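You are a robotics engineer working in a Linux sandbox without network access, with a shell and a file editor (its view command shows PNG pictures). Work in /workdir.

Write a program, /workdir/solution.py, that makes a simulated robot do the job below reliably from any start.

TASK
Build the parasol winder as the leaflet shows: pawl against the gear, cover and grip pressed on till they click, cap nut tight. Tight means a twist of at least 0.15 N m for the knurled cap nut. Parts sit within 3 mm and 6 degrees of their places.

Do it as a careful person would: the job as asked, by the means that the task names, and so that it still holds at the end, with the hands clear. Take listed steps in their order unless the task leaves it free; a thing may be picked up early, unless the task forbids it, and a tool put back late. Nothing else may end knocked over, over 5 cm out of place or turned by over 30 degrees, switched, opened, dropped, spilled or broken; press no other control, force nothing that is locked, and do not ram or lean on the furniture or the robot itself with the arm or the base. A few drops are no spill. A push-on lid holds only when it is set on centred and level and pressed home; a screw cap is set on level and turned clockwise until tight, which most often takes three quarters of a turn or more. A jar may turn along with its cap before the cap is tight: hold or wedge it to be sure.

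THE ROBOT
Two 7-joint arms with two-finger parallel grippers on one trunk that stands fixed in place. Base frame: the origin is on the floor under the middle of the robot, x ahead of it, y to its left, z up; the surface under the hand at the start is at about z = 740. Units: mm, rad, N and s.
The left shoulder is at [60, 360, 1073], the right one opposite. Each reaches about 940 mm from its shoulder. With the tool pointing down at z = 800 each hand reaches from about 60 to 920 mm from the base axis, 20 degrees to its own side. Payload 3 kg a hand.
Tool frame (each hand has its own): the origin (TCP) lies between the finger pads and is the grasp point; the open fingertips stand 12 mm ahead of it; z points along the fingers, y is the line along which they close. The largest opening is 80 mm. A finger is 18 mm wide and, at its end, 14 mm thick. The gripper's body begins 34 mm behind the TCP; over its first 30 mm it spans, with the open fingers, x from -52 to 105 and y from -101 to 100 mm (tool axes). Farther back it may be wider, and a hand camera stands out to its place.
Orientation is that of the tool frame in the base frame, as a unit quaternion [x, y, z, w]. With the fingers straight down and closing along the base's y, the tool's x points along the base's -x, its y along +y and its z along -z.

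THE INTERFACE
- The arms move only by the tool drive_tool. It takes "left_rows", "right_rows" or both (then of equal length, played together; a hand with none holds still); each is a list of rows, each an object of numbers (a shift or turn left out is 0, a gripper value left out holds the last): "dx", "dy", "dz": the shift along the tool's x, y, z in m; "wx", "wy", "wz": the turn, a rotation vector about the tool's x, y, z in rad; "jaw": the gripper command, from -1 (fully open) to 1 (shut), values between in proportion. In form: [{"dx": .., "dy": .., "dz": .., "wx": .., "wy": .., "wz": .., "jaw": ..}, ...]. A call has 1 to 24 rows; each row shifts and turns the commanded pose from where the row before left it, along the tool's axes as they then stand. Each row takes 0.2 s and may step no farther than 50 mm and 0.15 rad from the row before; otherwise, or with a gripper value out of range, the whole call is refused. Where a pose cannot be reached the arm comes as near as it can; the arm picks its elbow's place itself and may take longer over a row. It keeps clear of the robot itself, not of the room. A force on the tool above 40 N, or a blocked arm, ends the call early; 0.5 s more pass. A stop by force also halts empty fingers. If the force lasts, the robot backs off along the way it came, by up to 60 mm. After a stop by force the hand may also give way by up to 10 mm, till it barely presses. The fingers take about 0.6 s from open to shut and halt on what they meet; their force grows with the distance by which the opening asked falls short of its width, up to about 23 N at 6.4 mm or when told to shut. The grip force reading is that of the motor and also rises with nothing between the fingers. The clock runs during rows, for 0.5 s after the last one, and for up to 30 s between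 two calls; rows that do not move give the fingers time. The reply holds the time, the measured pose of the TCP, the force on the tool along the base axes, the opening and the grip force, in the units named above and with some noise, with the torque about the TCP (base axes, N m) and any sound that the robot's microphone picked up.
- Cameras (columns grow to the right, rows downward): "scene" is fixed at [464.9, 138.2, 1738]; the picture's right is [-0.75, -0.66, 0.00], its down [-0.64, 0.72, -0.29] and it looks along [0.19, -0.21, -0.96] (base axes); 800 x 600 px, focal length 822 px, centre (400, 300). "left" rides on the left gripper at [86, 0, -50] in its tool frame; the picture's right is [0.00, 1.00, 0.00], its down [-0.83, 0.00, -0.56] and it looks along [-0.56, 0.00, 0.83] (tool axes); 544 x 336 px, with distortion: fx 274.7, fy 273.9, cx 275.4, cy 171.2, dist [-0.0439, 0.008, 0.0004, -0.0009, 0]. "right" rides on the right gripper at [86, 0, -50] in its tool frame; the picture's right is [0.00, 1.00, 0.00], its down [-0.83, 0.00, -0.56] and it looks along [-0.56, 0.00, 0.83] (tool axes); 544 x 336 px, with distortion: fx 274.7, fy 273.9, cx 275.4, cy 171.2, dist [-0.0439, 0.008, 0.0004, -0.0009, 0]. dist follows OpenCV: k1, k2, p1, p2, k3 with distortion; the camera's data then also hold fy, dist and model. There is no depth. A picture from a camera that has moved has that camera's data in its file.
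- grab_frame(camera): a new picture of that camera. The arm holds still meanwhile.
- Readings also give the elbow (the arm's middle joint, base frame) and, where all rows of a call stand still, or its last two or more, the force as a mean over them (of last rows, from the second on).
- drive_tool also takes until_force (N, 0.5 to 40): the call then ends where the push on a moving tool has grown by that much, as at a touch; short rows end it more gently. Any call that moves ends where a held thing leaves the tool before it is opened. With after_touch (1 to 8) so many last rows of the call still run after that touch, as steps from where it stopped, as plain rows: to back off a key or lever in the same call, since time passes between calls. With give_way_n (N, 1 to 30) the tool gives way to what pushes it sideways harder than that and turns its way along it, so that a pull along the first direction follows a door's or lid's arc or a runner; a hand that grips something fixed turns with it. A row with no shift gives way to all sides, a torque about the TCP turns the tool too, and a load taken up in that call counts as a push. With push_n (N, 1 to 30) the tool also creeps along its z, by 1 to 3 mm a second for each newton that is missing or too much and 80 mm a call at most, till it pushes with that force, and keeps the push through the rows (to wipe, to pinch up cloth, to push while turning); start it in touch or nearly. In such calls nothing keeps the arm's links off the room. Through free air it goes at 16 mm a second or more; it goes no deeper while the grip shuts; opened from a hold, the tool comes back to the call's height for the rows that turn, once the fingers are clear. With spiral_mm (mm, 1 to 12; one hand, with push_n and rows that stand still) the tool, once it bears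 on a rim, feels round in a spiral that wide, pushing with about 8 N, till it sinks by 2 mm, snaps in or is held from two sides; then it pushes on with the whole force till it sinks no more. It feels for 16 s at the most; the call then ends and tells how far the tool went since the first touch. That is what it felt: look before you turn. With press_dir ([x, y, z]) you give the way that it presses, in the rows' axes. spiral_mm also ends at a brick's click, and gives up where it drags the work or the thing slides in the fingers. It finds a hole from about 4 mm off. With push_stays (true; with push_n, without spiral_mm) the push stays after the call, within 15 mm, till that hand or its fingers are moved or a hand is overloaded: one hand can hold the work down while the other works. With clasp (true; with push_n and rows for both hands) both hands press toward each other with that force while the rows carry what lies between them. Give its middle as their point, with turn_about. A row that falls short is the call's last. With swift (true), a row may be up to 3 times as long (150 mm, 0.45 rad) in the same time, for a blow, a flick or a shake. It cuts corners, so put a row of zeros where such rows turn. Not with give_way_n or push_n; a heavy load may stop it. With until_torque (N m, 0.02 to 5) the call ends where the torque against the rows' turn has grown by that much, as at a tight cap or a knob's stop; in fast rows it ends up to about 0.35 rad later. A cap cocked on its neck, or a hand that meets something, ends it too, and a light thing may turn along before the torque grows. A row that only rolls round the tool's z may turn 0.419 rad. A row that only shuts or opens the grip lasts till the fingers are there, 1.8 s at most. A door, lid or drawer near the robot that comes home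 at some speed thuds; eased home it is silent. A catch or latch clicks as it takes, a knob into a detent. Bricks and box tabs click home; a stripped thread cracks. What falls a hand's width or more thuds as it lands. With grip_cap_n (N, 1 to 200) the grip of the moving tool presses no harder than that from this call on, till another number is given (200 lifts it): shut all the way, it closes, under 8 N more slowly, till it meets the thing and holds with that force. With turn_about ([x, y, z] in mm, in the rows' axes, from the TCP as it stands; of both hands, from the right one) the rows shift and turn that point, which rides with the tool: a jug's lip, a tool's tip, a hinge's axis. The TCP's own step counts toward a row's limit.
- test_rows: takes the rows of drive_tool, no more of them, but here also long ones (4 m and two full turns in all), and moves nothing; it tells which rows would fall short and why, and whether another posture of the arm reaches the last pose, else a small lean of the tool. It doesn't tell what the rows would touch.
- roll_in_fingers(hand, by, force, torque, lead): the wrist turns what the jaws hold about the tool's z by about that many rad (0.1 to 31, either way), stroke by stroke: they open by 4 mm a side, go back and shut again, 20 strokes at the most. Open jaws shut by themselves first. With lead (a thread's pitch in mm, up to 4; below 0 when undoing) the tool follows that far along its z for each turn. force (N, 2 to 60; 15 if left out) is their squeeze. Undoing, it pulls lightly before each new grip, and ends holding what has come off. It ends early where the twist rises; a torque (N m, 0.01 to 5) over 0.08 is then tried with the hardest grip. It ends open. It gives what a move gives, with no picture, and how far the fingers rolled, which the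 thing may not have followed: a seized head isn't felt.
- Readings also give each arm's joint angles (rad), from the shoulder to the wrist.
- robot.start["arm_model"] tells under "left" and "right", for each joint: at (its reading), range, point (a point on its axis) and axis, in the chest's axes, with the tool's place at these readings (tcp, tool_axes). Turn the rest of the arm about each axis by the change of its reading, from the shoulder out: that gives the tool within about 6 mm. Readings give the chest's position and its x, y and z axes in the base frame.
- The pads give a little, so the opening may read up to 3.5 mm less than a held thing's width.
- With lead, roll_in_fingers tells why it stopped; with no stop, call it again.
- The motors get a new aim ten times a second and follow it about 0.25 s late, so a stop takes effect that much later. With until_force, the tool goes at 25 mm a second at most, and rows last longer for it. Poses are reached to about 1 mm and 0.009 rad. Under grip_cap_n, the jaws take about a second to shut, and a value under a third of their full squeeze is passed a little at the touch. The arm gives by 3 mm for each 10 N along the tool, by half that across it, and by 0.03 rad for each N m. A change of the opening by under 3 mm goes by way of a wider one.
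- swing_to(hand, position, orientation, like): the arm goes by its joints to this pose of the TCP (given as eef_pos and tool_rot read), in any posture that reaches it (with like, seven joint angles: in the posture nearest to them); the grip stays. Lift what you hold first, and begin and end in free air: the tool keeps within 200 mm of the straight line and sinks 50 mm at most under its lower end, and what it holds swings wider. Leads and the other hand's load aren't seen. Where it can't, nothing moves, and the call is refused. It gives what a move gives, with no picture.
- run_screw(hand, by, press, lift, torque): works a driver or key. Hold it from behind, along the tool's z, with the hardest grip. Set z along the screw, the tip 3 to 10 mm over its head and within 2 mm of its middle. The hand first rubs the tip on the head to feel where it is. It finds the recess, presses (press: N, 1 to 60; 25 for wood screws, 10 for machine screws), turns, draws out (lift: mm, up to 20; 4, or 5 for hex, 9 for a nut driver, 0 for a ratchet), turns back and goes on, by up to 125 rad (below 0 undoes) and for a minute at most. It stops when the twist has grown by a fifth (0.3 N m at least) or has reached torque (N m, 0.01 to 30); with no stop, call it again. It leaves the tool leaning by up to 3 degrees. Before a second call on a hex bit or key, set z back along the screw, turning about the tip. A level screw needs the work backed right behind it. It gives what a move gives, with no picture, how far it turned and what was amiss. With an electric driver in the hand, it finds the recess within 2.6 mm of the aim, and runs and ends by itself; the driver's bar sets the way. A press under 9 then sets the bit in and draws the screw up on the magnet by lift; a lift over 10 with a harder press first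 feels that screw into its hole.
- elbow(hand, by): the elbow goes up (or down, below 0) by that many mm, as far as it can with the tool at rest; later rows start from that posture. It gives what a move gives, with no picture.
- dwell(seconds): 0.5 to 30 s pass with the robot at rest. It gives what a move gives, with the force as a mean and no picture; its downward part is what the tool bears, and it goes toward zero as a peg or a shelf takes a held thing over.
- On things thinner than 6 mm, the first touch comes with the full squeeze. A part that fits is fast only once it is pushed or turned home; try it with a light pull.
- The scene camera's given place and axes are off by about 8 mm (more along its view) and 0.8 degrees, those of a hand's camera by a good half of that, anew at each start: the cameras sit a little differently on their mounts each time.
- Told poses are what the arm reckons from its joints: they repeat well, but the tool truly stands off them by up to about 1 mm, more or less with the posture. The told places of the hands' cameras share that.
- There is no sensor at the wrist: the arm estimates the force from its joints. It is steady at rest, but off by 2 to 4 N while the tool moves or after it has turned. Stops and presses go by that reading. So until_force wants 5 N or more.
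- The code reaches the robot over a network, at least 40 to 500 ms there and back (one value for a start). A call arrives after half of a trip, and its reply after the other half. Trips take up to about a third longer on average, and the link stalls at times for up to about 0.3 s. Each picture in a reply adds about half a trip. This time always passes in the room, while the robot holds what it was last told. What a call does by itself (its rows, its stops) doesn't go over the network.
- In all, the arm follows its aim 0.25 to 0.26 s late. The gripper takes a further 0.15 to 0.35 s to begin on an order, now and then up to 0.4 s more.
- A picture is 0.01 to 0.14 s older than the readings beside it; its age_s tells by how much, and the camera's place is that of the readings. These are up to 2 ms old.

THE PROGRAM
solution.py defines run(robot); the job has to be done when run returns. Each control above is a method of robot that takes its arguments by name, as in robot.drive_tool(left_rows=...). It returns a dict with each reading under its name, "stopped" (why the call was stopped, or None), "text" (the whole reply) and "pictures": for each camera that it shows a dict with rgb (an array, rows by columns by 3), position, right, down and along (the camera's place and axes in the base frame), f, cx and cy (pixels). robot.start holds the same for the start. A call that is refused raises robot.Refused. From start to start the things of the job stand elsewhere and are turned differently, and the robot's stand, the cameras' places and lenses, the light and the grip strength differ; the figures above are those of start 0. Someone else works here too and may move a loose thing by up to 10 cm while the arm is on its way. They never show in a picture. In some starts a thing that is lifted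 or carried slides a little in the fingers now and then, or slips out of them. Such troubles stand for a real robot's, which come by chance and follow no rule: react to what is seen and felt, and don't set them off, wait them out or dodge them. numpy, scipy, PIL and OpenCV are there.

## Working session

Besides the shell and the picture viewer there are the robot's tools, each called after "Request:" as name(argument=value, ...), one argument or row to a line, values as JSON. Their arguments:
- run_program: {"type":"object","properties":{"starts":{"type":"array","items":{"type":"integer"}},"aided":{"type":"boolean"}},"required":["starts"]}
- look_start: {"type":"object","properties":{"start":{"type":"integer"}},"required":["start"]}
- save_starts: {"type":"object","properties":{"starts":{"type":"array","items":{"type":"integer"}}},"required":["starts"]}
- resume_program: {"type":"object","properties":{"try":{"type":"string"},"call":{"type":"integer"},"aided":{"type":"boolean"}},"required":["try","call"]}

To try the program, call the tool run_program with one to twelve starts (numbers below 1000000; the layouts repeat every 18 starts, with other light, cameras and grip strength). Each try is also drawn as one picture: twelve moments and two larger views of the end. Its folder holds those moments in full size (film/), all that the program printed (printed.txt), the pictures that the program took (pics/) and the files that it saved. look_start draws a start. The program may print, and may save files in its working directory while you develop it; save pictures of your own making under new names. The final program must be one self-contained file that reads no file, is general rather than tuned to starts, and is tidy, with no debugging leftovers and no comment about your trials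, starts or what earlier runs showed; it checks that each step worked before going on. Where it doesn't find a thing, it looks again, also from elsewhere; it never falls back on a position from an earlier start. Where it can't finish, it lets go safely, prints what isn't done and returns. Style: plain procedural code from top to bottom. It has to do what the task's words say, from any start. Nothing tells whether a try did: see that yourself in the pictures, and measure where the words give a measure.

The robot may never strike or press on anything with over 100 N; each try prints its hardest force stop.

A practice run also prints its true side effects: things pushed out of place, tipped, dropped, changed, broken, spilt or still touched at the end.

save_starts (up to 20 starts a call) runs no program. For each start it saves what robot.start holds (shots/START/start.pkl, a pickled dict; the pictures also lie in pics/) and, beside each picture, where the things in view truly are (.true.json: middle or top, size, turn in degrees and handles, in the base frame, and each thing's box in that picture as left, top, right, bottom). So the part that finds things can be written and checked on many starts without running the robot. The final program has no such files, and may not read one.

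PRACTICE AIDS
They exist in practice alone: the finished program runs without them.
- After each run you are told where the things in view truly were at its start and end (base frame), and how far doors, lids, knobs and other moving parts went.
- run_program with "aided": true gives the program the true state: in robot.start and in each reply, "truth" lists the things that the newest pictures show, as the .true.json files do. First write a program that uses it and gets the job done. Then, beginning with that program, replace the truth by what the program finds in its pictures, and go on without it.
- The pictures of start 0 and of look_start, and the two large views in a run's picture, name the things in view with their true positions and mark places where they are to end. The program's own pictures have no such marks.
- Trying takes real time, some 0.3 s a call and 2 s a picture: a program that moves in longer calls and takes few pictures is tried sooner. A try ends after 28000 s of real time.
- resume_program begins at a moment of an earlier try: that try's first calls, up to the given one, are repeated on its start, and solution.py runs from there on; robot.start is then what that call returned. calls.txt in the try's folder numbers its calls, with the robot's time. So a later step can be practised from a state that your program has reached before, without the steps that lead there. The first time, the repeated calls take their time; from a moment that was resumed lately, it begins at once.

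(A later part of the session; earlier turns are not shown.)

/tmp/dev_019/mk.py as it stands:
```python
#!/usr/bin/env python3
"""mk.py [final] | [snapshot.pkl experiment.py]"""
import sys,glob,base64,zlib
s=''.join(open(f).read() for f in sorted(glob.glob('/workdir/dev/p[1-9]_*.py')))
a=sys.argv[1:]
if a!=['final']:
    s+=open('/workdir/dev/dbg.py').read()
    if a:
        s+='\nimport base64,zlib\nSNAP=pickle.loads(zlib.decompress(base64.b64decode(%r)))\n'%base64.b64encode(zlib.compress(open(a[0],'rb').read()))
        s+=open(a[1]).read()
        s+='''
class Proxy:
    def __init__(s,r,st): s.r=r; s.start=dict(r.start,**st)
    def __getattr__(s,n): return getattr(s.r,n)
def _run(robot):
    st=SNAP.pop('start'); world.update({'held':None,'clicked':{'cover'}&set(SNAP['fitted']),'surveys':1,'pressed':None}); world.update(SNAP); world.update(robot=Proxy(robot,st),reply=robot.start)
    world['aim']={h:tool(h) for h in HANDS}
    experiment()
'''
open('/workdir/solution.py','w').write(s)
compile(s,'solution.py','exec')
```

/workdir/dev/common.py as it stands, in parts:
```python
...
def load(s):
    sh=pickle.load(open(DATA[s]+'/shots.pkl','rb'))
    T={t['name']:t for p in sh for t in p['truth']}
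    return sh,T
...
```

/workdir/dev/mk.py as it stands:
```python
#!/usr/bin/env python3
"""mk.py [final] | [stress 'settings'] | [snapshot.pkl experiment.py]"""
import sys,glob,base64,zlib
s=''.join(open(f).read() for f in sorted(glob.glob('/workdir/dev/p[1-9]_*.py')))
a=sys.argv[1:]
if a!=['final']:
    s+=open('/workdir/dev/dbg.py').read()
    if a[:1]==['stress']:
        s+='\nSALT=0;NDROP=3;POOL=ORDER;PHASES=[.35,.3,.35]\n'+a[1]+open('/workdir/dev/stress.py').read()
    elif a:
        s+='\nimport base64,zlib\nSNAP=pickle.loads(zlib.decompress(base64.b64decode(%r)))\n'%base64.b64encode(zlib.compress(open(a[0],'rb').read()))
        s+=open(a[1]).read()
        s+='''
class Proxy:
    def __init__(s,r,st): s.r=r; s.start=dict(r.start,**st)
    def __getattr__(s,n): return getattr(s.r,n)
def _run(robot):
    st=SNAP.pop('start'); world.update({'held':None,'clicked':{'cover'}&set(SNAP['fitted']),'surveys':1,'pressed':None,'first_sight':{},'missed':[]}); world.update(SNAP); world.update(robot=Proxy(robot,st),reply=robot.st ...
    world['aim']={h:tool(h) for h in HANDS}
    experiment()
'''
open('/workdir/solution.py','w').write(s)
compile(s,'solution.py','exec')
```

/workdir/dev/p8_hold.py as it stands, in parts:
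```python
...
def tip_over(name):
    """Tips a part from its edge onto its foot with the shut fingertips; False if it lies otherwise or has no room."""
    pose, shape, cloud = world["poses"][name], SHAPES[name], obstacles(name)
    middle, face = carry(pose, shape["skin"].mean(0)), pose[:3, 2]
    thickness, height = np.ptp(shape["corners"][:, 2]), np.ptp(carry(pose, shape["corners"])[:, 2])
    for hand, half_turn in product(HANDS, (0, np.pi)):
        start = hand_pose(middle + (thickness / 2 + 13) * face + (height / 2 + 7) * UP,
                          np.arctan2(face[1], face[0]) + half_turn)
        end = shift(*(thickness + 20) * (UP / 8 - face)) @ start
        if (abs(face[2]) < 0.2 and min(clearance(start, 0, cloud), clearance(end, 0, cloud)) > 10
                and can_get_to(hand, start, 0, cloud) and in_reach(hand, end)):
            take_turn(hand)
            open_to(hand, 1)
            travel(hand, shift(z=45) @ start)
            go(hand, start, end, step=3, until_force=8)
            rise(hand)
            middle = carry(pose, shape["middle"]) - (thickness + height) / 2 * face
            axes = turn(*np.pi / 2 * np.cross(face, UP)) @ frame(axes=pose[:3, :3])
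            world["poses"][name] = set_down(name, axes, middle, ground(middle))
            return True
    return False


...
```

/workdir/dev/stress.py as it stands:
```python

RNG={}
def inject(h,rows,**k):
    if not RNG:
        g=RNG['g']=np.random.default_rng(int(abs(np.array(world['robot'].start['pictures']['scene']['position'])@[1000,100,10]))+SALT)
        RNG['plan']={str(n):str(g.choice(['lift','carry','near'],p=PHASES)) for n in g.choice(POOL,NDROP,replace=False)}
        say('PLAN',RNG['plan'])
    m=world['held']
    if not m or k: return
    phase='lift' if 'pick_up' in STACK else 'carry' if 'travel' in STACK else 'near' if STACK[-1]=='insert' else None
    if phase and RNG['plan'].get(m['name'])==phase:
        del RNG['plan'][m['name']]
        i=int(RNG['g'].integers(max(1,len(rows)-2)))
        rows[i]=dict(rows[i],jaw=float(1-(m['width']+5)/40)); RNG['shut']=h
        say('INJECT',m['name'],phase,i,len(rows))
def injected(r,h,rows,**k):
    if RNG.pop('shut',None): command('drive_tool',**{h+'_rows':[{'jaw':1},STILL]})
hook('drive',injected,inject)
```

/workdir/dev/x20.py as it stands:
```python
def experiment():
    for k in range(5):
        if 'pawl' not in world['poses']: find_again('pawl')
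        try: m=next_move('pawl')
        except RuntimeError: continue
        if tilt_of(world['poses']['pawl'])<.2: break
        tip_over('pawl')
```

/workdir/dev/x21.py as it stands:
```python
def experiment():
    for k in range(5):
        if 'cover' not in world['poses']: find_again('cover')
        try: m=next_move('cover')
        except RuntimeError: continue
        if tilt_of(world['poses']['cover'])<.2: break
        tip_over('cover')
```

Request:
resume_program(
  try="025_start38",
  call=624,
  aided=true,
)

```text
start 38: the program ran to its end; ended at 1362 s after 262 calls; force stops 0; side effects: none; picture: runs/030_start38/film.png
truly, at the start (base frame, mm): small white bush middle [713.0, 289.0, 749.0], turned -120.0 degrees; winder spindle middle [841.0, 31.0, 793.0], turned 101.0 degrees; cord spool middle [725.0, 211.0, 760.0], turned 124.0 degrees; brass ratchet gear middle [665.0, -275.0, 755.0], turned 90.0 degrees; spacer sleeve middle [610.0, -47.0, 751.0], turned 93.0 degrees; crank arm middle [840.0, -32.0, 765.0], turned -38.0 degrees; red pawl middle [798.0, -243.0, 755.0], turned -55.0 degrees; beige winder cover middle [851.0, 191.0, 772.0], turned -80.0 degrees; knurled cap nut middle [717.0, -219.0, 759.0], turned -150.0 degrees; grey crank grip middle [836.0, -309.0, 770.0], turned 178.0 degrees; winder housing middle [710.0, -30.0, 798.0], turned -90.0 degrees; winder job board middle [745.0, -30.0, 755.0], turned -90.0 degrees
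truly, at the end (base frame, mm): small white bush middle [710.0, -11.0, 805.0], turned -149.0 degrees; winder spindle middle [709.0, -11.0, 840.0], turned 29.0 degrees; cord spool middle [709.0, -11.0, 827.0], turned 90.0 degrees; brass ratchet gear middle [709.0, -11.0, 840.0], turned 90.0 degrees; spacer sleeve middle [610.0, -47.0, 751.0], turned 93.0 degrees; crank arm middle [840.0, -32.0, 765.0], turned -38.0 degrees; red pawl middle [597.0, 38.0, 744.0], turned -78.0 degrees; beige winder cover middle [851.0, 191.0, 772.0], turned -80.0 degrees; knurled cap nut middle [695.0, -215.0, 759.0], turned -148.0 degrees; grey crank grip middle [836.0, -309.0, 770.0], turned 178.0 degrees; winder housing middle [710.0, -30.0, 798.0], turned -90.0 degrees; winder job board middle [745.0, -30.0, 755.0], turned -90.0 degrees; winder leaflet middle [1016.0, -54.0, 873.0], turned -90.0 degrees
```

```bash
cd /workdir; dev/show 030_start38 | cut -c1-200; python3 dev/mk.py runs/023_start2/w768.pkl dev/x21.py
```

```text
CHECK pawl inf 0.22 2 [20.4 11.5 81.6] yaw -158.6 lean [0. 0.] <pawl -12,-181 z-17 y53 t90> [-19.1 -0.9 121.8] yaw -0.6 lean [-0. -0.4] <spindle -19,-1 z47 y119 t0> <gear -19,-1 z85 y180 t0>
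detect pawl [ -10.8 -179.8 -6.3] yaw 53.1 lean [ 52.9 -37.1] [0.46] <pawl -12,-181 z-17 y53 t90>
search pawl 2 0.59 [ -10.7 -180.7 -6.6] yaw 52.4 lean [ 51.5 -38.4] <pawl -12,-181 z-17 y53 t90>
search pawl 4 0.59 [ -10.6 -180.8 -6.3] yaw 52.6 lean [ 52.2 -37.8] <pawl -12,-181 z-17 y53 t90>
search pawl 2 0.56 [ -11.1 -180.8 -6.7] yaw 52.4 lean [ 51.4 -38.4] <pawl -12,-181 z-17 y53 t90>
search pawl 4 0.57 [ -10.7 -180.9 -6.6] yaw 52.4 lean [ 52.4 -37.6] <pawl -12,-181 z-17 y53 t90>
tip_over pawl True
search pawl 2 0.45 [ -29.3 -166.6 -6.2] yaw 45.3 lean [ 46.4 -43.2] <pawl -31,-166 z-17 y44 t90>
search pawl 4 0.54 [ -29.7 -166.5 -6.4] yaw 44.6 lean [ 44.8 -45.2] <pawl -31,-166 z-17 y44 t90>
tip_over pawl True
search pawl 2 0.48 [ -46.6 -149.3 -6.3] yaw 35.4 lean [ 34.9 -55. ] <pawl -48,-149 z-17 y36 t90>
search pawl 4 0.55 [ -46.7 -149.3 -6.3] yaw 35.5 lean [ 35.3 -54.7] <pawl -48,-149 z-17 y36 t90>
tip_over pawl True
search pawl 2 0.53 [ -60.5 -130. -6.3] yaw 24.8 lean [ 24.4 -65.6] <pawl -62,-130 z-17 y25 t90>
search pawl 4 0.58 [ -60.6 -130. -6.4] yaw 24.7 lean [ 24.5 -65.5] <pawl -62,-130 z-17 y25 t90>
tip_over pawl True
search pawl 2 0.62 [ -68.3 -112.9 -6.8] yaw 12.5 lean [-0. -0.] <pawl -68,-113 z-11 y12 t180>
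elbows [391, 376] maxF (11, 823)
mem 224
END 4 set() <bush -19,0 z45 y301 t0> <spindle -19,-1 z47 y119 t0> <spool -19,-1 z67 y180 t0> <gear -19,-1 z85 y180 t0> <pawl -68,-113 z-11 y12 t180> <spacer 17,-100 z-16 y183 t90> <cover -221,141 z0 y
```

Request:
resume_program(
  try="023_start2",
  call=768,
  aided=true,
)

```text
start 2: the program ran to its end; ended at 1497 s after 170 calls; force stops 0; side effects: none; picture: runs/031_start2/film.png
truly, at the start (base frame, mm): small white bush middle [713.0, 289.0, 749.0], turned -120.0 degrees; winder spindle middle [841.0, 31.0, 793.0], turned 101.0 degrees; cord spool middle [725.0, 211.0, 760.0], turned 124.0 degrees; brass ratchet gear middle [665.0, -275.0, 755.0], turned 90.0 degrees; spacer sleeve middle [610.0, -47.0, 751.0], turned 93.0 degrees; crank arm middle [840.0, -32.0, 765.0], turned -38.0 degrees; red pawl middle [798.0, -243.0, 755.0], turned -55.0 degrees; beige winder cover middle [851.0, 191.0, 772.0], turned -80.0 degrees; knurled cap nut middle [717.0, -219.0, 759.0], turned -150.0 degrees; grey crank grip middle [836.0, -309.0, 770.0], turned 178.0 degrees; winder housing middle [710.0, -30.0, 798.0], turned -90.0 degrees; winder job board middle [745.0, -30.0, 755.0], turned -90.0 degrees
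truly, at the end (base frame, mm): small white bush middle [710.0, -12.0, 805.0], turned -151.0 degrees; winder spindle middle [710.0, -12.0, 840.0], turned 28.0 degrees; cord spool middle [711.0, -12.0, 827.0], turned 87.0 degrees; brass ratchet gear middle [710.0, -12.0, 840.0], turned 88.0 degrees; spacer sleeve middle [711.0, -12.0, 851.0], turned 56.0 degrees; crank arm middle [840.0, -32.0, 765.0], turned -38.0 degrees; red pawl middle [716.0, -44.0, 840.0], turned 130.0 degrees; beige winder cover middle [846.0, 192.0, 772.0], turned -77.0 degrees; knurled cap nut middle [717.0, -219.0, 759.0], turned -150.0 degrees; grey crank grip middle [836.0, -309.0, 770.0], turned 178.0 degrees; winder job board middle [745.0, -30.0, 755.0], turned -90.0 degrees; winder housing middle [710.0, -30.0, 798.0], turned -90.0 degrees; winder leaflet middle [1016.0, -54.0, 873.0], turned -90.0 degrees
```

```bash
cd /workdir; dev/show 031_start2 | cut -c1-200
```

```text
CHECK cover inf 0.29 2 [-18.1 1.9 64.5] yaw 0.4 lean [ 1.1 -0.2] <cover -210,82 z0 y13 t90> [-18.3 0.4 121.7] yaw -1.7 lean [-0.2 0.2] <spindle -18,0 z47 y118 t0>
detect cover [-208.4 83.5 28.9] yaw 13.1 lean [-13.1 76.9] [0.43] <cover -210,82 z0 y13 t90>
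search cover 2 0.4 [-209.6 82.4 28.5] yaw 12.7 lean [-12.7 77.3] <cover -210,82 z0 y13 t90>
search cover 4 0.39 [-209.7 82.4 28.5] yaw 13.0 lean [ 13. -77.] <cover -210,82 z0 y13 t90>
search cover 2 0.45 [-209.9 82.2 28.5] yaw 12.5 lean [-12.5 77.5] <cover -210,82 z0 y13 t90>
search cover 4 0.39 [-209.6 82.3 28.6] yaw 13.1 lean [ 13.1 -76.9] <cover -210,82 z0 y13 t90>
tip_over cover True
search cover 2 0.37 [-222.1 135.9 21. ] yaw -167.3 lean [0.1 0.5] <cover -222,136 z0 y13 t0>
search cover 4 0.42 [-221.9 136.1 20.9] yaw 12.7 lean [-0. 0.4] <cover -222,136 z0 y13 t0>
elbows [391, 389] maxF (9, 906)
mem 205
END 6 set() <bush -18,0 z45 y299 t0> <spindle -18,0 z47 y118 t0> <spool -18,1 z67 y177 t0> <gear -18,0 z85 y178 t0> <pawl 14,6 z85 y220 t0> <spacer -18,1 z93 y146 t0> <cover -222,136 z0 y13 t0> <crank
```

```bash
cd /workdir; export OMP_NUM_THREADS=1 OPENBLAS_NUM_THREADS=1; python3 - <<'E'
import pickle,numpy as np
np.set_printoptions(precision=1,suppress=True)
for run in ('028_start38','030_start38'):
  J=pickle.load(open(f'runs/{run}/joints.pkl','rb')); k=0
  for j in J:
    if 'tip_over' in j[2] and k<9:
        k+=1; print(j[0],j[1],j[2],[(h,j[3][h][0][:3,3],j[3][h][3],j[3][h][5]) for h in j[3] if j[3][h][5]<5])
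E
sed -i 's/(height \/ 2 + 7) \* UP/(height \/ 2 + 3) * UP/; s/UP \/ 8 - face/UP \/ 3 - face/' dev/p8_hold.py;  python3 dev/mk.py runs/025_start38/w624.pkl dev/x20.py
```

```text
754 drive_tool tip_over/travel/drive []
755 swing_to tip_over/travel/swing []
756 swing_to tip_over/travel/swing []
757 drive_tool tip_over/drive [('left', array([ 390.5,  370. , 1000.1]), array([-2.5, -2.9,  2.5]), 0.0)]
758 swing_to tip_over/travel/swing [('left', array([454. , 168.8, 972.2]), array([-2.7, -0.5, -1. ]), 0.0)]
759 swing_to tip_over/travel/swing [('left', array([518.2, -32.2, 945. ]), array([-2.5,  1.1, -3.7]), 0.0)]
760 drive_tool tip_over/travel/drive [('left', array([518.1, -31.9, 803.4]), array([-1.9,  1.2, -4.2]), 0.0)]
761 drive_tool tip_over/drive [('left', array([528.5, -17.8, 767.2]), array([0. , 0.7, 1.5]), 0.0)]
762 drive_tool tip_over/rise/rise/drive [('left', array([528.1, -17.7, 792.5]), array([ 1.1, -0.3,  0.9]), 0.0)]
754 drive_tool tip_over/travel/drive []
755 swing_to tip_over/travel/swing []
756 swing_to tip_over/travel/swing []
757 drive_tool tip_over/drive [('left', array([ 390.3,  369.9, 1000.3]), array([-3.2, -4. ,  2. ]), 0.0)]
758 swing_to tip_over/travel/swing [('left', array([453.9, 168.7, 972.7]), array([-2.1,  0.6, -0.5]), 0.0)]
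759 swing_to tip_over/travel/swing [('left', array([517.6, -32.1, 945.5]), array([-2.7,  2.1, -2.7]), 0.0)]
760 drive_tool tip_over/travel/drive [('left', array([517.8, -32. , 805.6]), array([-2.5,  2.3, -3.3]), 0.0)]
761 drive_tool tip_over/drive [('left', array([533.6, -11.2, 764.8]), array([-1.1, -0.4,  1. ]), 0.0)]
762 drive_tool tip_over/drive [('left', array([535.1,  -9.2, 764.8]), array([ 1.1, -0.2, -1. ]), 0.0)]
```

Request:
resume_program(
  try="025_start38",
  call=624,
  aided=true,
)

```text
start 38: the program ran to its end; ended at 1162 s after 152 calls; force stops 0; side effects: none; picture: runs/032_start38/film.png
truly, at the start (base frame, mm): small white bush middle [713.0, 289.0, 749.0], turned -120.0 degrees; winder spindle middle [841.0, 31.0, 793.0], turned 101.0 degrees; cord spool middle [725.0, 211.0, 760.0], turned 124.0 degrees; brass ratchet gear middle [665.0, -275.0, 755.0], turned 90.0 degrees; spacer sleeve middle [610.0, -47.0, 751.0], turned 93.0 degrees; crank arm middle [840.0, -32.0, 765.0], turned -38.0 degrees; red pawl middle [798.0, -243.0, 755.0], turned -55.0 degrees; beige winder cover middle [851.0, 191.0, 772.0], turned -80.0 degrees; knurled cap nut middle [717.0, -219.0, 759.0], turned -150.0 degrees; grey crank grip middle [836.0, -309.0, 770.0], turned 178.0 degrees; winder housing middle [710.0, -30.0, 798.0], turned -90.0 degrees; winder job board middle [745.0, -30.0, 755.0], turned -90.0 degrees
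truly, at the end (base frame, mm): winder spindle middle [709.0, -11.0, 840.0], turned 29.0 degrees; cord spool middle [709.0, -11.0, 827.0], turned 90.0 degrees; brass ratchet gear middle [709.0, -11.0, 840.0], turned 90.0 degrees; spacer sleeve middle [610.0, -47.0, 751.0], turned 93.0 degrees; crank arm middle [840.0, -32.0, 765.0], turned -38.0 degrees; red pawl middle [542.0, -1.0, 744.0], turned -49.0 degrees; beige winder cover middle [851.0, 191.0, 772.0], turned -80.0 degrees; knurled cap nut middle [695.0, -215.0, 759.0], turned -148.0 degrees; grey crank grip middle [836.0, -309.0, 770.0], turned 178.0 degrees; winder housing middle [710.0, -30.0, 798.0], turned -90.0 degrees; winder job board middle [745.0, -30.0, 755.0], turned -90.0 degrees
```

```bash
cd /workdir; dev/show 032_start38 | cut -c1-200
```

```text
CHECK pawl inf 0.2 2 [20.2 11.5 82.4] yaw -152.4 lean [-0. -0.] <pawl -12,-181 z-17 y53 t90> [-19.1 -0.9 121.8] yaw -0.6 lean [-0. -0.4] <spindle -19,-1 z47 y119 t0> <gear -19,-1 z85 y180 t0>
detect pawl [ -11. -179.5 -6.6] yaw 52.4 lean [ 51.8 -38.1] [0.45] <pawl -12,-181 z-17 y53 t90>
search pawl 2 0.58 [ -10.9 -180.7 -6.5] yaw 52.2 lean [ 51.2 -38.7] <pawl -12,-181 z-17 y53 t90>
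search pawl 4 0.58 [ -10.8 -181. -6.1] yaw 52.7 lean [ 52.4 -37.5] <pawl -12,-181 z-17 y53 t90>
search pawl 2 0.59 [ -10.9 -181.1 -5.5] yaw 52.7 lean [ 52.6 -37.4] <pawl -12,-181 z-17 y53 t90>
search pawl 4 0.56 [ -10.7 -181. -6.1] yaw 52.6 lean [ 52.6 -37.4] <pawl -12,-181 z-17 y53 t90>
tip_over pawl True
search pawl 2 0.62 [ -28. -167.8 -6.7] yaw 41.4 lean [-0. -0.] <pawl -29,-168 z-11 y41 t180>
elbows [390, 376] maxF (10, 775)
mem 229
END 4 set() <bush -19,0 z45 y301 t0> <spindle -19,-1 z47 y119 t0> <spool -19,-1 z67 y180 t0> <gear -19,-1 z85 y180 t0> <pawl -29,-168 z-11 y41 t180> <spacer 17,-100 z-16 y183 t90> <cover -221,141 z0 y
```

```bash
cd /workdir; sed "s/        tip_over('pawl')/        world['poses']['pawl']=shift(z=-2)@world['poses']['pawl']; tip_over('pawl')/" dev/x20.py > dev/x22.py; python3 dev/mk.py runs/025_start38/w624.pkl dev/x22.py
```

```text
(no output)
```

Request:
resume_program(
  try="025_start38",
  call=624,
  aided=true,
)

```text
start 38: the program ran to its end; ended at 1302 s after 226 calls; force stops 0; side effects: none; picture: runs/033_start38/film.png
truly, at the start (base frame, mm): small white bush middle [713.0, 289.0, 749.0], turned -120.0 degrees; winder spindle middle [841.0, 31.0, 793.0], turned 101.0 degrees; cord spool middle [725.0, 211.0, 760.0], turned 124.0 degrees; brass ratchet gear middle [665.0, -275.0, 755.0], turned 90.0 degrees; spacer sleeve middle [610.0, -47.0, 751.0], turned 93.0 degrees; crank arm middle [840.0, -32.0, 765.0], turned -38.0 degrees; red pawl middle [798.0, -243.0, 755.0], turned -55.0 degrees; beige winder cover middle [851.0, 191.0, 772.0], turned -80.0 degrees; knurled cap nut middle [717.0, -219.0, 759.0], turned -150.0 degrees; grey crank grip middle [836.0, -309.0, 770.0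], turned 178.0 degrees; winder housing middle [710.0, -30.0, 798.0], turned -90.0 degrees; winder job board middle [745.0, -30.0, 755.0], turned -90.0 degrees
truly, at the end (base frame, mm): winder spindle middle [709.0, -11.0, 840.0], turned 29.0 degrees; cord spool middle [709.0, -11.0, 827.0], turned 90.0 degrees; brass ratchet gear middle [709.0, -11.0, 840.0], turned 90.0 degrees; spacer sleeve middle [610.0, -47.0, 751.0], turned 93.0 degrees; crank arm middle [840.0, -32.0, 765.0], turned -38.0 degrees; red pawl middle [567.0, 31.0, 744.0], turned -49.0 degrees; beige winder cover middle [851.0, 191.0, 772.0], turned -80.0 degrees; knurled cap nut middle [695.0, -215.0, 759.0], turned -148.0 degrees; grey crank grip middle [836.0, -309.0, 770.0], turned 178.0 degrees; winder housing middle [710.0, -30.0, 798.0], turned -90.0 degrees; winder job board middle [745.0, -30.0, 755.0], turned -90.0 degrees
```

```bash
cd /workdir; dev/show 033_start38 | cut -c1-200 | tail -n +6; python3 dev/mk.py runs/023_start2/w768.pkl dev/x21.py
```

```text
search pawl 4 0.6 [ -10.8 -180.8 -6.4] yaw 52.6 lean [ 52.7 -37.3] <pawl -12,-181 z-17 y53 t90>
tip_over pawl True
search pawl 2 0.48 [ -23.2 -171.1 -6.1] yaw 53.5 lean [ 53.3 -36.7] <pawl -25,-171 z-17 y54 t90>
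search pawl 4 0.55 [ -23.2 -171.2 -6.1] yaw 53.5 lean [ 53.4 -36.6] <pawl -25,-171 z-17 y54 t90>
tip_over pawl True
search pawl 2 0.48 [ -39. -159.5 -6.6] yaw 51.6 lean [ 51.4 -38.6] <pawl -40,-159 z-17 y52 t90>
search pawl 4 0.55 [ -38.9 -159.5 -6.3] yaw 52.9 lean [ 53.2 -36.8] <pawl -40,-159 z-17 y52 t90>
tip_over pawl True
search pawl 2 0.6 [ -59.3 -143.6 -6.2] yaw 41.0 lean [-0. -0.] <pawl -61,-143 z-11 y41 t180>
elbows [390, 375] maxF (10, 821)
mem 225
END 4 set() <bush -19,0 z45 y301 t0> <spindle -19,-1 z47 y119 t0> <spool -19,-1 z67 y180 t0> <gear -19,-1 z85 y180 t0> <pawl -61,-143 z-11 y41 t180> <spacer 17,-100 z-16 y183 t90> <cover -221,141 z0 y
```

Request:
resume_program(
  try="023_start2",
  call=768,
  aided=true,
)

```text
start 2: the program ran to its end; ended at 1502 s after 170 calls; force stops 0; side effects: none; picture: runs/034_start2/film.png
truly, at the start (base frame, mm): small white bush middle [713.0, 289.0, 749.0], turned -120.0 degrees; winder spindle middle [841.0, 31.0, 793.0], turned 101.0 degrees; cord spool middle [725.0, 211.0, 760.0], turned 124.0 degrees; brass ratchet gear middle [665.0, -275.0, 755.0], turned 90.0 degrees; spacer sleeve middle [610.0, -47.0, 751.0], turned 93.0 degrees; crank arm middle [840.0, -32.0, 765.0], turned -38.0 degrees; red pawl middle [798.0, -243.0, 755.0], turned -55.0 degrees; beige winder cover middle [851.0, 191.0, 772.0], turned -80.0 degrees; knurled cap nut middle [717.0, -219.0, 759.0], turned -150.0 degrees; grey crank grip middle [836.0, -309.0, 770.0], turned 178.0 degrees; winder housing middle [710.0, -30.0, 798.0], turned -90.0 degrees; winder job board middle [745.0, -30.0, 755.0], turned -90.0 degrees
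truly, at the end (base frame, mm): small white bush middle [710.0, -12.0, 805.0], turned -151.0 degrees; winder spindle middle [710.0, -12.0, 840.0], turned 28.0 degrees; cord spool middle [711.0, -12.0, 827.0], turned 87.0 degrees; brass ratchet gear middle [710.0, -12.0, 840.0], turned 88.0 degrees; spacer sleeve middle [711.0, -12.0, 851.0], turned 56.0 degrees; crank arm middle [840.0, -32.0, 765.0], turned -38.0 degrees; red pawl middle [716.0, -44.0, 840.0], turned 130.0 degrees; beige winder cover middle [849.0, 193.0, 772.0], turned -77.0 degrees; knurled cap nut middle [717.0, -219.0, 759.0], turned -150.0 degrees; grey crank grip middle [836.0, -309.0, 770.0], turned 178.0 degrees; winder job board middle [745.0, -30.0, 755.0], turned -90.0 degrees; winder housing middle [710.0, -30.0, 798.0], turned -90.0 degrees; winder leaflet middle [1016.0, -54.0, 873.0], turned -90.0 degrees
```

```bash
cd /workdir; dev/show 034_start2 | cut -c1-200| tail -n +6; python3 dev/mk.py
```

```text
search cover 4 0.41 [-209.7 82.4 28.4] yaw 13.0 lean [ 13. -77.] <cover -210,82 z0 y13 t90>
tip_over cover True
search cover 2 0.38 [-223. 139.2 21.3] yaw 12.9 lean [ 0.3 -0.4] <cover -223,139 z0 y13 t0>
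search cover 4 0.41 [-222.9 139.1 21. ] yaw -167.1 lean [0. 0.1] <cover -223,139 z0 y13 t0>
elbows [390, 388] maxF (10, 904)
mem 207
END 6 set() <bush -18,0 z45 y299 t0> <spindle -18,0 z47 y118 t0> <spool -18,1 z67 y177 t0> <gear -18,0 z85 y178 t0> <pawl 14,6 z85 y220 t0> <spacer -18,1 z93 y146 t0> <cover -223,139 z0 y13 t0> <crank
```

Request:
run_program(
  starts=[44,45,46,47,48,49,50,51],
  aided=false,
)

```text
start 44: the program ran to its end; ended at 1641 s after 892 calls; force stops 0; side effects: none; picture: runs/035_start44/film.png
truly, at the start (base frame, mm): small white bush middle [560.0, -198.0, 749.0], turned 99.0 degrees; winder spindle middle [749.0, -320.0, 793.0], turned -98.0 degrees; cord spool middle [670.0, 228.0, 757.0], turned -146.0 degrees; brass ratchet gear middle [567.0, -341.0, 754.0], turned -35.0 degrees; spacer sleeve middle [808.0, -94.0, 758.0], turned -23.0 degrees; crank arm middle [832.0, -375.0, 754.0], turned 94.0 degrees; red pawl middle [653.0, -276.0, 755.0], turned 154.0 degrees; beige winder cover middle [772.0, 39.0, 772.0], turned -91.0 degrees; knurled cap nut middle [700.0, -240.0, 759.0], turned 90.0 degrees; grey crank grip middle [792.0, -279.0, 770.0], turned -175.0 degrees; winder housing middle [660.0, -80.0, 798.0], turned -90.0 degrees; winder job board middle [695.0, -80.0, 755.0], turned -90.0 degrees
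truly, at the end (base frame, mm): spacer sleeve middle [661.0, -61.0, 851.0], turned 23.0 degrees; crank arm middle [661.0, -90.0, 872.0], turned -90.0 degrees; beige winder cover middle [660.0, -79.0, 829.0], turned -90.0 degrees; knurled cap nut middle [661.0, -62.0, 882.0], turned 60.0 degrees; grey crank grip middle [661.0, -122.0, 886.0], turned 134.0 degrees

start 45: the program ran to its end; ended at 2130 s after 1067 calls; force stops 0; side effects: none; picture: runs/035_start45/film.png
truly, at the start (base frame, mm): small white bush middle [779.0, 277.0, 749.0], turned -123.0 degrees; winder spindle middle [526.0, 150.0, 793.0], turned 93.0 degrees; cord spool middle [769.0, -11.0, 760.0], turned 100.0 degrees; brass ratchet gear middle [361.0, -80.0, 744.0], turned -73.0 degrees; spacer sleeve middle [509.0, 22.0, 752.0], turned -112.0 degrees; crank arm middle [481.0, -135.0, 754.0], turned -109.0 degrees; red pawl middle [634.0, -238.0, 755.0], turned 48.0 degrees; beige winder cover middle [742.0, 180.0, 772.0], turned -65.0 degrees; knurled cap nut middle [616.0, -140.0, 759.0], turned -64.0 degrees; grey crank grip middle [694.0, -207.0, 770.0], turned -85.0 degrees; winder housing middle [610.0, 20.0, 798.0], turned -90.0 degrees; winder job board middle [645.0, 20.0, 755.0], turned -90.0 degrees
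truly, at the end (base frame, mm): spacer sleeve middle [611.0, 39.0, 851.0], turned -56.0 degrees; crank arm middle [611.0, 10.0, 871.0], turned -90.0 degrees; beige winder cover middle [610.0, 20.0, 829.0], turned -90.0 degrees; knurled cap nut middle [611.0, 38.0, 882.0], turned 180.0 degrees; grey crank grip middle [611.0, -22.0, 886.0], turned -140.0 degrees

start 46: the program ran to its end; ended at 1874 s after 1155 calls; force stops 0; side effects: none; picture: runs/035_start46/film.png
truly, at the start (base frame, mm): small white bush middle [521.0, 15.0, 760.0], turned 111.0 degrees; winder spindle middle [513.0, 84.0, 782.0], turned 19.0 degrees; cord spool middle [524.0, 197.0, 760.0], turned -129.0 degrees; brass ratchet gear middle [434.0, -219.0, 744.0], turned -142.0 degrees; spacer sleeve middle [616.0, 220.0, 758.0], turned -94.0 degrees; crank arm middle [628.0, -299.0, 762.0], turned 94.0 degrees; red pawl middle [575.0, -230.0, 755.0], turned 148.0 degrees; beige winder cover middle [720.0, 210.0, 772.0], turned -90.0 degrees; knurled cap nut middle [583.0, -182.0, 759.0], turned -64.0 degrees; grey crank grip middle [728.0, -254.0, 770.0], turned -99.0 degrees; winder housing middle [610.0, 20.0, 798.0], turned -90.0 degrees; winder job board middle [645.0, 20.0, 755.0], turned -90.0 degrees
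truly, at the end (base frame, mm): crank arm middle [610.0, 10.0, 872.0], turned -91.0 degrees; beige winder cover middle [610.0, 20.0, 829.0], turned -90.0 degrees; knurled cap nut middle [611.0, 39.0, 882.0], turned -152.0 degrees; grey crank grip middle [609.0, -21.0, 887.0], turned 165.0 degrees

start 47: the program ran to its end; ended at 1542 s after 871 calls; force stops 0; side effects: none; picture: runs/035_start47/film.png
truly, at the start (base frame, mm): small white bush middle [572.0, 284.0, 760.0], turned 84.0 degrees; winder spindle middle [555.0, -129.0, 793.0], turned 75.0 degrees; cord spool middle [545.0, 353.0, 760.0], turned 39.0 degrees; brass ratchet gear middle [595.0, -214.0, 755.0], turned -53.0 degrees; spacer sleeve middle [476.0, 266.0, 747.0], turned 92.0 degrees; crank arm middle [742.0, 132.0, 765.0], turned -158.0 degrees; red pawl middle [674.0, -183.0, 755.0], turned -147.0 degrees; beige winder cover middle [734.0, 319.0, 772.0], turned 63.0 degrees; knurled cap nut middle [650.0, -90.0, 759.0], turned 90.0 degrees; grey crank grip middle [758.0, -178.0, 770.0], turned -110.0 degrees; winder housing middle [610.0, 70.0, 798.0], turned -90.0 degrees; winder job board middle [645.0, 70.0, 755.0], turned -90.0 degrees; winder leaflet middle [905.0, 71.0, 873.0], turned -90.0 degrees
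truly, at the end (base frame, mm): spacer sleeve middle [611.0, 89.0, 851.0], turned 40.0 degrees; crank arm middle [610.0, 60.0, 871.0], turned -91.0 degrees; beige winder cover middle [610.0, 71.0, 829.0], turned -90.0 degrees; knurled cap nut middle [611.0, 89.0, 882.0], turned 118.0 degrees; grey crank grip middle [610.0, 29.0, 886.0], turned -144.0 degrees; winder housing middle [610.0, 71.0, 798.0], turned -90.0 degrees

start 48: the program ran to its end; ended at 1581 s after 969 calls; force stops 0; side effects: none; picture: runs/035_start48/film.png
truly, at the start (base frame, mm): small white bush middle [478.0, 60.0, 749.0], turned -148.0 degrees; winder spindle middle [479.0, -152.0, 782.0], turned -176.0 degrees; cord spool middle [476.0, -43.0, 749.0], turned 9.0 degrees; brass ratchet gear middle [538.0, -240.0, 755.0], turned -110.0 degrees; spacer sleeve middle [526.0, 145.0, 758.0], turned -180.0 degrees; crank arm middle [739.0, 20.0, 765.0], turned -104.0 degrees; red pawl middle [607.0, -262.0, 755.0], turned -168.0 degrees; beige winder cover middle [718.0, 232.0, 772.0], turned 88.0 degrees; knurled cap nut middle [700.0, -105.0, 759.0], turned 87.0 degrees; grey crank grip middle [720.0, -275.0, 770.0], turned 90.0 degrees; winder housing middle [610.0, -30.0, 798.0], turned -90.0 degrees; winder job board middle [645.0, -30.0, 755.0], turned -90.0 degrees
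truly, at the end (base frame, mm): brass ratchet gear middle [610.0, -11.0, 840.0], turned -100.0 degrees; spacer sleeve middle [610.0, -11.0, 851.0], turned 110.0 degrees; crank arm middle [610.0, -40.0, 871.0], turned -91.0 degrees; beige winder cover middle [610.0, -30.0, 829.0], turned -91.0 degrees; knurled cap nut middle [610.0, -12.0, 882.0], turned -61.0 degrees; grey crank grip middle [610.0, -72.0, 886.0], turned 28.0 degrees

start 49: the program ran to its end; ended at 1540 s after 922 calls; force stops 0; side effects: none; picture: runs/035_start49/film.png
truly, at the start (base frame, mm): small white bush middle [716.0, 298.0, 760.0], turned -38.0 degrees; winder spindle middle [718.0, 119.0, 793.0], turned 98.0 degrees; cord spool middle [725.0, 53.0, 760.0], turned 119.0 degrees; brass ratchet gear middle [428.0, -177.0, 744.0], turned -152.0 degrees; spacer sleeve middle [781.0, 173.0, 752.0], turned 57.0 degrees; crank arm middle [486.0, -36.0, 760.0], turned 151.0 degrees; red pawl middle [637.0, -262.0, 755.0], turned -51.0 degrees; beige winder cover middle [720.0, 210.0, 772.0], turned -90.0 degrees; knurled cap nut middle [532.0, -151.0, 759.0], turned 152.0 degrees; grey crank grip middle [682.0, -207.0, 770.0], turned 167.0 degrees; winder housing middle [610.0, 20.0, 798.0], turned -90.0 degrees; winder job board middle [645.0, 20.0, 755.0], turned -90.0 degrees; winder leaflet middle [930.0, -20.0, 873.0], turned -90.0 degrees
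truly, at the end (base frame, mm): brass ratchet gear middle [611.0, 38.0, 840.0], turned -160.0 degrees; spacer sleeve middle [610.0, 38.0, 851.0], turned -60.0 degrees; crank arm middle [611.0, 9.0, 871.0], turned -90.0 degrees; beige winder cover middle [610.0, 20.0, 829.0], turned -90.0 degrees; knurled cap nut middle [611.0, 38.0, 882.0], turned 82.0 degrees; grey crank grip middle [610.0, -22.0, 886.0], turned 111.0 degrees

start 50: the program ran to its end; ended at 1712 s after 1090 calls; force stops 0; side effects: none; picture: runs/035_start50/film.png
truly, at the start (base frame, mm): small white bush middle [500.0, 135.0, 749.0], turned 154.0 degrees; winder spindle middle [699.0, 127.0, 793.0], turned -169.0 degrees; cord spool middle [609.0, 298.0, 760.0], turned -29.0 degrees; brass ratchet gear middle [537.0, -228.0, 755.0], turned 67.0 degrees; spacer sleeve middle [482.0, 53.0, 747.0], turned -149.0 degrees; crank arm middle [721.0, -22.0, 765.0], turned 138.0 degrees; red pawl middle [613.0, -253.0, 755.0], turned -140.0 degrees; beige winder cover middle [711.0, 271.0, 772.0], turned -25.0 degrees; knurled cap nut middle [619.0, -160.0, 759.0], turned -17.0 degrees; grey crank grip middle [726.0, -263.0, 770.0], turned -159.0 degrees; winder housing middle [610.0, 20.0, 798.0], turned -90.0 degrees; winder job board middle [645.0, 20.0, 755.0], turned -90.0 degrees
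truly, at the end (base frame, mm): brass ratchet gear middle [610.0, 39.0, 840.0], turned 80.0 degrees; spacer sleeve middle [610.0, 39.0, 851.0], turned -180.0 degrees; crank arm middle [610.0, 10.0, 871.0], turned -91.0 degrees; beige winder cover middle [610.0, 21.0, 829.0], turned -90.0 degrees; knurled cap nut middle [610.0, 39.0, 882.0], turned -159.0 degrees; grey crank grip middle [609.0, -21.0, 886.0], turned 153.0 degrees

start 51: the program ran to its end; ended at 1889 s after 1150 calls; force stops 0; side effects: none; picture: runs/035_start51/film.png
truly, at the start (base frame, mm): small white bush middle [483.0, 114.0, 749.0], turned -41.0 degrees; winder spindle middle [727.0, 7.0, 793.0], turned -96.0 degrees; cord spool middle [512.0, -75.0, 757.0], turned -131.0 degrees; brass ratchet gear middle [565.0, -275.0, 755.0], turned 90.0 degrees; spacer sleeve middle [495.0, 250.0, 747.0], turned 25.0 degrees; crank arm middle [473.0, -135.0, 754.0], turned 170.0 degrees; red pawl middle [669.0, -305.0, 755.0], turned 106.0 degrees; beige winder cover middle [700.0, 226.0, 772.0], turned 140.0 degrees; knurled cap nut middle [673.0, -172.0, 759.0], turned -90.0 degrees; grey crank grip middle [737.0, -287.0, 770.0], turned 107.0 degrees; winder housing middle [610.0, -30.0, 798.0], turned -90.0 degrees; winder job board middle [645.0, -30.0, 755.0], turned -90.0 degrees; winder leaflet middle [912.0, 34.0, 873.0], turned -92.0 degrees
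truly, at the end (base frame, mm): brass ratchet gear middle [611.0, -11.0, 840.0], turned 82.0 degrees; spacer sleeve middle [611.0, -11.0, 851.0], turned -83.0 degrees; crank arm middle [611.0, -39.0, 872.0], turned -91.0 degrees; beige winder cover middle [610.0, -29.0, 829.0], turned -90.0 degrees; knurled cap nut middle [611.0, -11.0, 882.0], turned 144.0 degrees; grey crank grip middle [610.0, -71.0, 886.0], turned 92.0 degrees
```

```bash
cd /workdir; dev/sum 035 | cut -c1-500
```

```text
## 035_start44: 512 [fit, let_go] heard: pop|twists 64 .. 0.7 1.7 2.2|[385, 385] maxF (8, 561)|END 10 {cover, grip} 1793
## 035_start45: pawl has moved.|pawl is not where it was seen.|twists 63 .. 0.2 0.6 2.0|[385, 384] maxF (7, 993)|END 10 {grip, cover} 2072
## 035_start46: crank fell|twists 63 .. 0.3 0.9 2.1|grip fell|[386, 386] maxF (9, 712)|END 10 {grip, cover} 2055
## 035_start47: twists 63 .. 0.3 0.7 2.1|[385, 385] maxF (6, 836)|END 10 {cover, grip} 1654
## 035_start48: bush is not where it was seen.|twists 63 .. 0.3 0.7 1.8|[387, 385] maxF (6, 884)|END 10 {grip, cover} 1712
## 035_start49: twists 64 .. 1.0 1.5 2.0|[385, 386] maxF (10, 665)|END 10 {cover, grip} 1735
## 035_start50: gear fell|spacer is not where it was seen.|716 [fit, let_go] heard: pop|twists 64 .. 0.5 1.5 2.0|[386, 384] maxF (7, 1018)|END 10 {cover, grip} 1786
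## 035_start51: Trying again: something is in the way to the spool.|crank is not where it was seen.|twists 63 .. 0.3 1.0 2.0|[385, 385] maxF (8, 496)|END 10 {grip, cover} 1923
```

```bash
cd /workdir; dev/show 035_start44 | sed -n '/== cover/,$p' | cut -c1-200 | head -50; echo; dev/show 035_start51 | sed -n '/== spool/,/== gear/p' | cut -c1-200; echo; dev/show 035_start45 | sed -n '/== pawl/,/== spacer/p' | cut -c1-200
```

```text
== cover call 445 t 783.2
CHECK gear -0.1 0.36 2 [-16.9 -1.1 84.9] yaw 0.3 lean [0.6 0.2] [-17.5 -0.9 122. ] yaw 0.1 lean [-0. -0.3]
CHECK pawl -0.1 0.53 2 [19.5 10.4 85.2] yaw -138.0 lean [0.1 0.3] [-17.7 -0.7 122. ] yaw -1.2 lean [-0.2 -0.2]
search cover 2 0.43 [-119.4 112.8 21.5] yaw -0.4 lean [0.5 0.4]
search cover 4 0.41 [-118.2 112.6 21.2] yaw -1.0 lean [-0.1 0.2]
pick cover left fit z 46.0 pitch 0.0 yaws -91.0 -90.0 open 14
grasped [ 0.4 -0.3 -0.9] [ 0. -0.1 0.3] w 57.7 ag 0.7
inhand [-0.4 -0.7 -0.4] [-0.1 0.2 -0.4] ag 0.39 [ 1. 0. 144.7] yaw 0.8 lean [0.4 0.2]
# 511 [fit, insert] l [ -4.2 -0.5 102.8] F [ 1. -0.6 -0.4] w 57.7 [heard: snap, TOUCH]
# 512 [fit, let_go] l [ -4.3 -0.5 102.8] F [ 0.1 0.5 -0.3] w 64.7 [heard: pop]
CHECK cover -0.3 0.51 2 [-18.1 0.2 55.7] yaw -0.2 lean [ 0.4 -0.4] [-17.6 -0.5 122. ] yaw 1.4 lean [-0.1 -0.2]
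# 530 [] l [ 1.4 0.1 112.4] F [ 1.2 -0.5 1.6] w 30.4 [heard: snap, TOUCH]
== crank call 532 t 962.6
search crank 2 0.46 [295.1 170.6 2.5] yaw -176.2 lean [0.1 0. ]
pick crank right fit z 16.0 pitch 0.0 yaws -86.0 90.0 open 14
grasped [0.3 0.2 0.1] [-0. 0. 0.] w 22.9 ag 0.51
inhand [ 1.6 -0.4 -0.6] [ 0. 0.2 -0.2] ag 0.56 [ 13.4 0.7 145.4] yaw 1.6 lean [-0.3 0.1]
# 564 [fit, insert] r [-19. -0.9 122.5] F [-0.7 -0.9 1. ] w 22.9 [TOUCH]
CHECK crank -0.7 0.48 2 [-17.7 -0.4 106.3] yaw 0.7 lean [ 2.1 -0.3] [-17.7 -0.5 122. ] yaw 1.0 lean [-0.1 -0.2]
== nut call 577 t 1058.7
search nut 2 0.47 [160.2 39.7 7.1] yaw 108.5 lean [0. 0.]
pick nut right fit z 14.0 pitch 0.0 yaws -17.0 54.0 open 14
grasped [ 0.2 0.1 -0.6] [0.1 0.3 0. ] w 24.7 ag 0.5
inhand [-0.3 -0.4 0.2] [ 0. 0.3 -1.1] ag 0.39 [-17.9 0.2 145.7] yaw -178.9 lean [0.1 0.2]
# 604 [fit, insert] r [-17.7 -1.2 144.9] F [-0.7 0.6 0.8] w 24.7 [TOUCH]
CHECK nut 7.2 0.45 2 [-16.8 -1. 130.2] yaw -1.6 lean [0. 0.9]
== tighten call 614 t 1126.2
CHECK crank -0.3 0.46 2 [-17.3 -0.8 106.7] yaw 0.4 lean [ 2.5 -0.5] [-17.7 -0.5 122. ] yaw 1.0 lean [-0.1 -0.2]
CHECK nut 7.5 0.5 2 [-16.9 -1. 130.5] yaw -1.4 lean [0.1 0.9]
twists 64 0.1 0.1 0.1 0.1 0.0 0.0 0.1 0.1 0.0 0.0 0.0 0.0 0.1 0.0 0.1 0.1 -0.1 0.0 0.0 0.0 -0.0 0.0 0.0 0.0 0.1 0.1 0.0 0.0 0.1 0.1 -0.0 -0.0 -0.0 -0.2 0.0 -0.0 -0.0 -0.0 -0.0 -0.0 0.0 0.0 0.0 0.2 0.0
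CHECK nut -0.5 0.45 2 [-18.1 0.6 122.5] yaw 9.9 lean [0. 0.8]
== grip call 824 t 1522.9
CHECK crank -0.8 0.48 2 [-18.3 0.9 106.2] yaw 3.1 lean [0.2 0.2] [-17.7 -0.5 122. ] yaw 1.0 lean [-0.1 -0.2]
search grip 2 0.41 [199.3 131.3 18.5] yaw 89.9 lean [-0. -0.]
pick grip right fit z 26.0 pitch 0.0 yaws 46.0 2.0 open 14
grasped [0.1 0.1 0.3] [0. 0.2 0.4] w 21.3 ag 0.39
inhand [-0.7 -0.5 -0.4] [ 0.1 -0.3 -2.2] ag 0.5 [ 42.3 5.5 149.2] yaw 47.3 lean [ 0.2 -0.1]
# 859 [fit, insert] r [ 41.4 3.2 141.8] F [1.1 0.2 1.5] w 21.3 [heard: snap]
CHECK grip -0.4 0.6 2 [ 41.6 3.5 116.6] yaw 6.5 lean [0.6 0.5]
== line_up call 870 t 1602.8
pick grip right fit z 38.0 pitch 0.0 yaws 71.0 68.0 open 14
grasped [-0.2 0.1 -0.9] [-0. 0.2 0.1] w 22.1 ag 0.55
CHECK grip -0.4 0.64 2 [ 41.7 0.6 116.6] yaw -0.5 lean [0.8 0.1]
== line_up call 890 t 1635.7
The winder is built.
elbows [385, 385] maxF (8, 561)
mem 228
END 10 {cover, grip} 1793

== spool call 234 t 343.9
search spool 2 0.46 [ 45.2 -98.1 6.1] yaw 78.5 lean [ 1. -28.1]
search spool 4 0.46 [ 45.5 -98.1 5.9] yaw 75.8 lean [ -0.2 -28.1]
pick spool right fit z 24.0 pitch 0.0 yaws 90.0 74.0 open 14
# 267 [pick_up, take_hold] r [ 45. -106.3 34. ] F [-0.4 1.2 1.9] w 52.0 [TOUCH]
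Trying again: something is in the way to the spool.
== spool call 273 t 416.1
search spool 2 0.53 [ 45.2 -98. 5.9] yaw 74.6 lean [ 1.3 -29. ]
search spool 4 0.5 [ 45.4 -98.2 5.8] yaw 74.4 lean [ 0.1 -28. ]
pick spool right fit z 24.0 pitch 0.0 yaws 60.0 105.0 open 14
grasped [-0.8 -0.1 -0.4] [ 0. 0.2 -0.1] w 36.1 ag 0.54
inhand [ 1. -0.5 0. ] [-0.1 0.1 2.1] ag 0.52 [-18.8 0.9 145.2] yaw 116.1 lean [0.2 0.1]
CHECK spool 0.7 0.5 2 [-17.1 -0.3 67.7] yaw 0.2 lean [-0.7 -1. ] [-17. -0.2 122.2] yaw -2.0 lean [-0.2 0. ]
== gear call 330 t 515.8

== pawl call 297 t 570.9
search pawl 2 0.55 [258.2 24.7 4.5] yaw 137.8 lean [-0. -0.]
pick pawl right fit z 14.0 pitch 0.0 yaws 48.0 139.0 open 14
Trying again: the pawl has moved.
== pawl call 318 t 611.5
search pawl 2 0.0 [248. 20.6 4.1] yaw 2.0 lean [ 0. -0.]
search pawl 4 0.0 [254.4 28.7 4.5] yaw -26.1 lean [-0. 0.]
Trying again: the pawl is not where it was seen.
== pawl call 345 t 665.7
CHECK pawl inf 0.18 2 [20.2 10.9 81.1] yaw -163.3 lean [0.3 0.1] [-18.8 0.8 121.8] yaw -0.8 lean [0.4 0.4]
detect pawl [205.5 61.9 5.4] yaw 138.0 lean [-0. -0.] [0.54]
search pawl 2 0.6 [204.4 62. 5. ] yaw 138.4 lean [-0. -0.]
search pawl 2 0.57 [204.5 61.9 4.8] yaw 138.7 lean [-0.1 -0.1]
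tip_over pawl False
search grip 2 0.52 [226.3 84.9 18.2] yaw 95.4 lean [ 0. -0.1]
pick grip right aside t0.0 z1 z 26.0 pitch 0.0 yaws 65.0 90.0 open 14
grasped [-0.2 -0.1 -0.8] [0. 0.1 0. ] w 22.0 ag 0.49
== pawl call 473 t 902.0
search pawl 2 0.54 [204.6 62. 4.5] yaw 138.6 lean [-0.1 -0.1]
pick pawl right fit z 14.0 pitch 0.0 yaws 48.0 139.0 open 14
grasped [ 0.1 -0.1 -0.7] [-0.1 -0.1 -0.1] w 13.0 ag 0.63
inhand [-1. -1.1 -0.9] [0. 0.5 4.9] ag 0.38 [ 14.3 6.4 109.5] yaw -136.1 lean [-0.5 -0.3]
CHECK pawl -1.1 0.55 2 [20.4 11.5 84.2] yaw -132.4 lean [0.1 0.2] [-19.1 1.2 121.7] yaw -1.2 lean [0.3 0.5]
== turn_into_place call 515 t 984.6
pick pawl left fit z 14.0 pitch 0.0 yaws -43.0 -50.0 open 11
grasped [ 0.1 -0.5 0.5] [-0.1 -0.1 0.1] w 13.6 ag 0.47
CHECK pawl -0.5 0.55 2 [19.8 11.1 84.8] yaw -133.3 lean [-0.3 0.5] [-18.9 1. 121.6] yaw -2.2 lean [0.2 0.6]
== turn_into_place call 544 t 1037.5
pick pawl left fit z 14.0 pitch 0.0 yaws -43.0 -49.0 open 10
grasped [ 0. -0.6 -0.9] [0. 0.1 0. ] w 13.6 ag 0.45
CHECK pawl -0.4 0.56 2 [19.6 10.9 84.9] yaw -138.4 lean [0.1 0.9] [-19. 1.1 121.6] yaw -2.3 lean [-0.1 0.9]
== turn_into_place call 568 t 1079.5
== spacer call 568 t 1079.5
```

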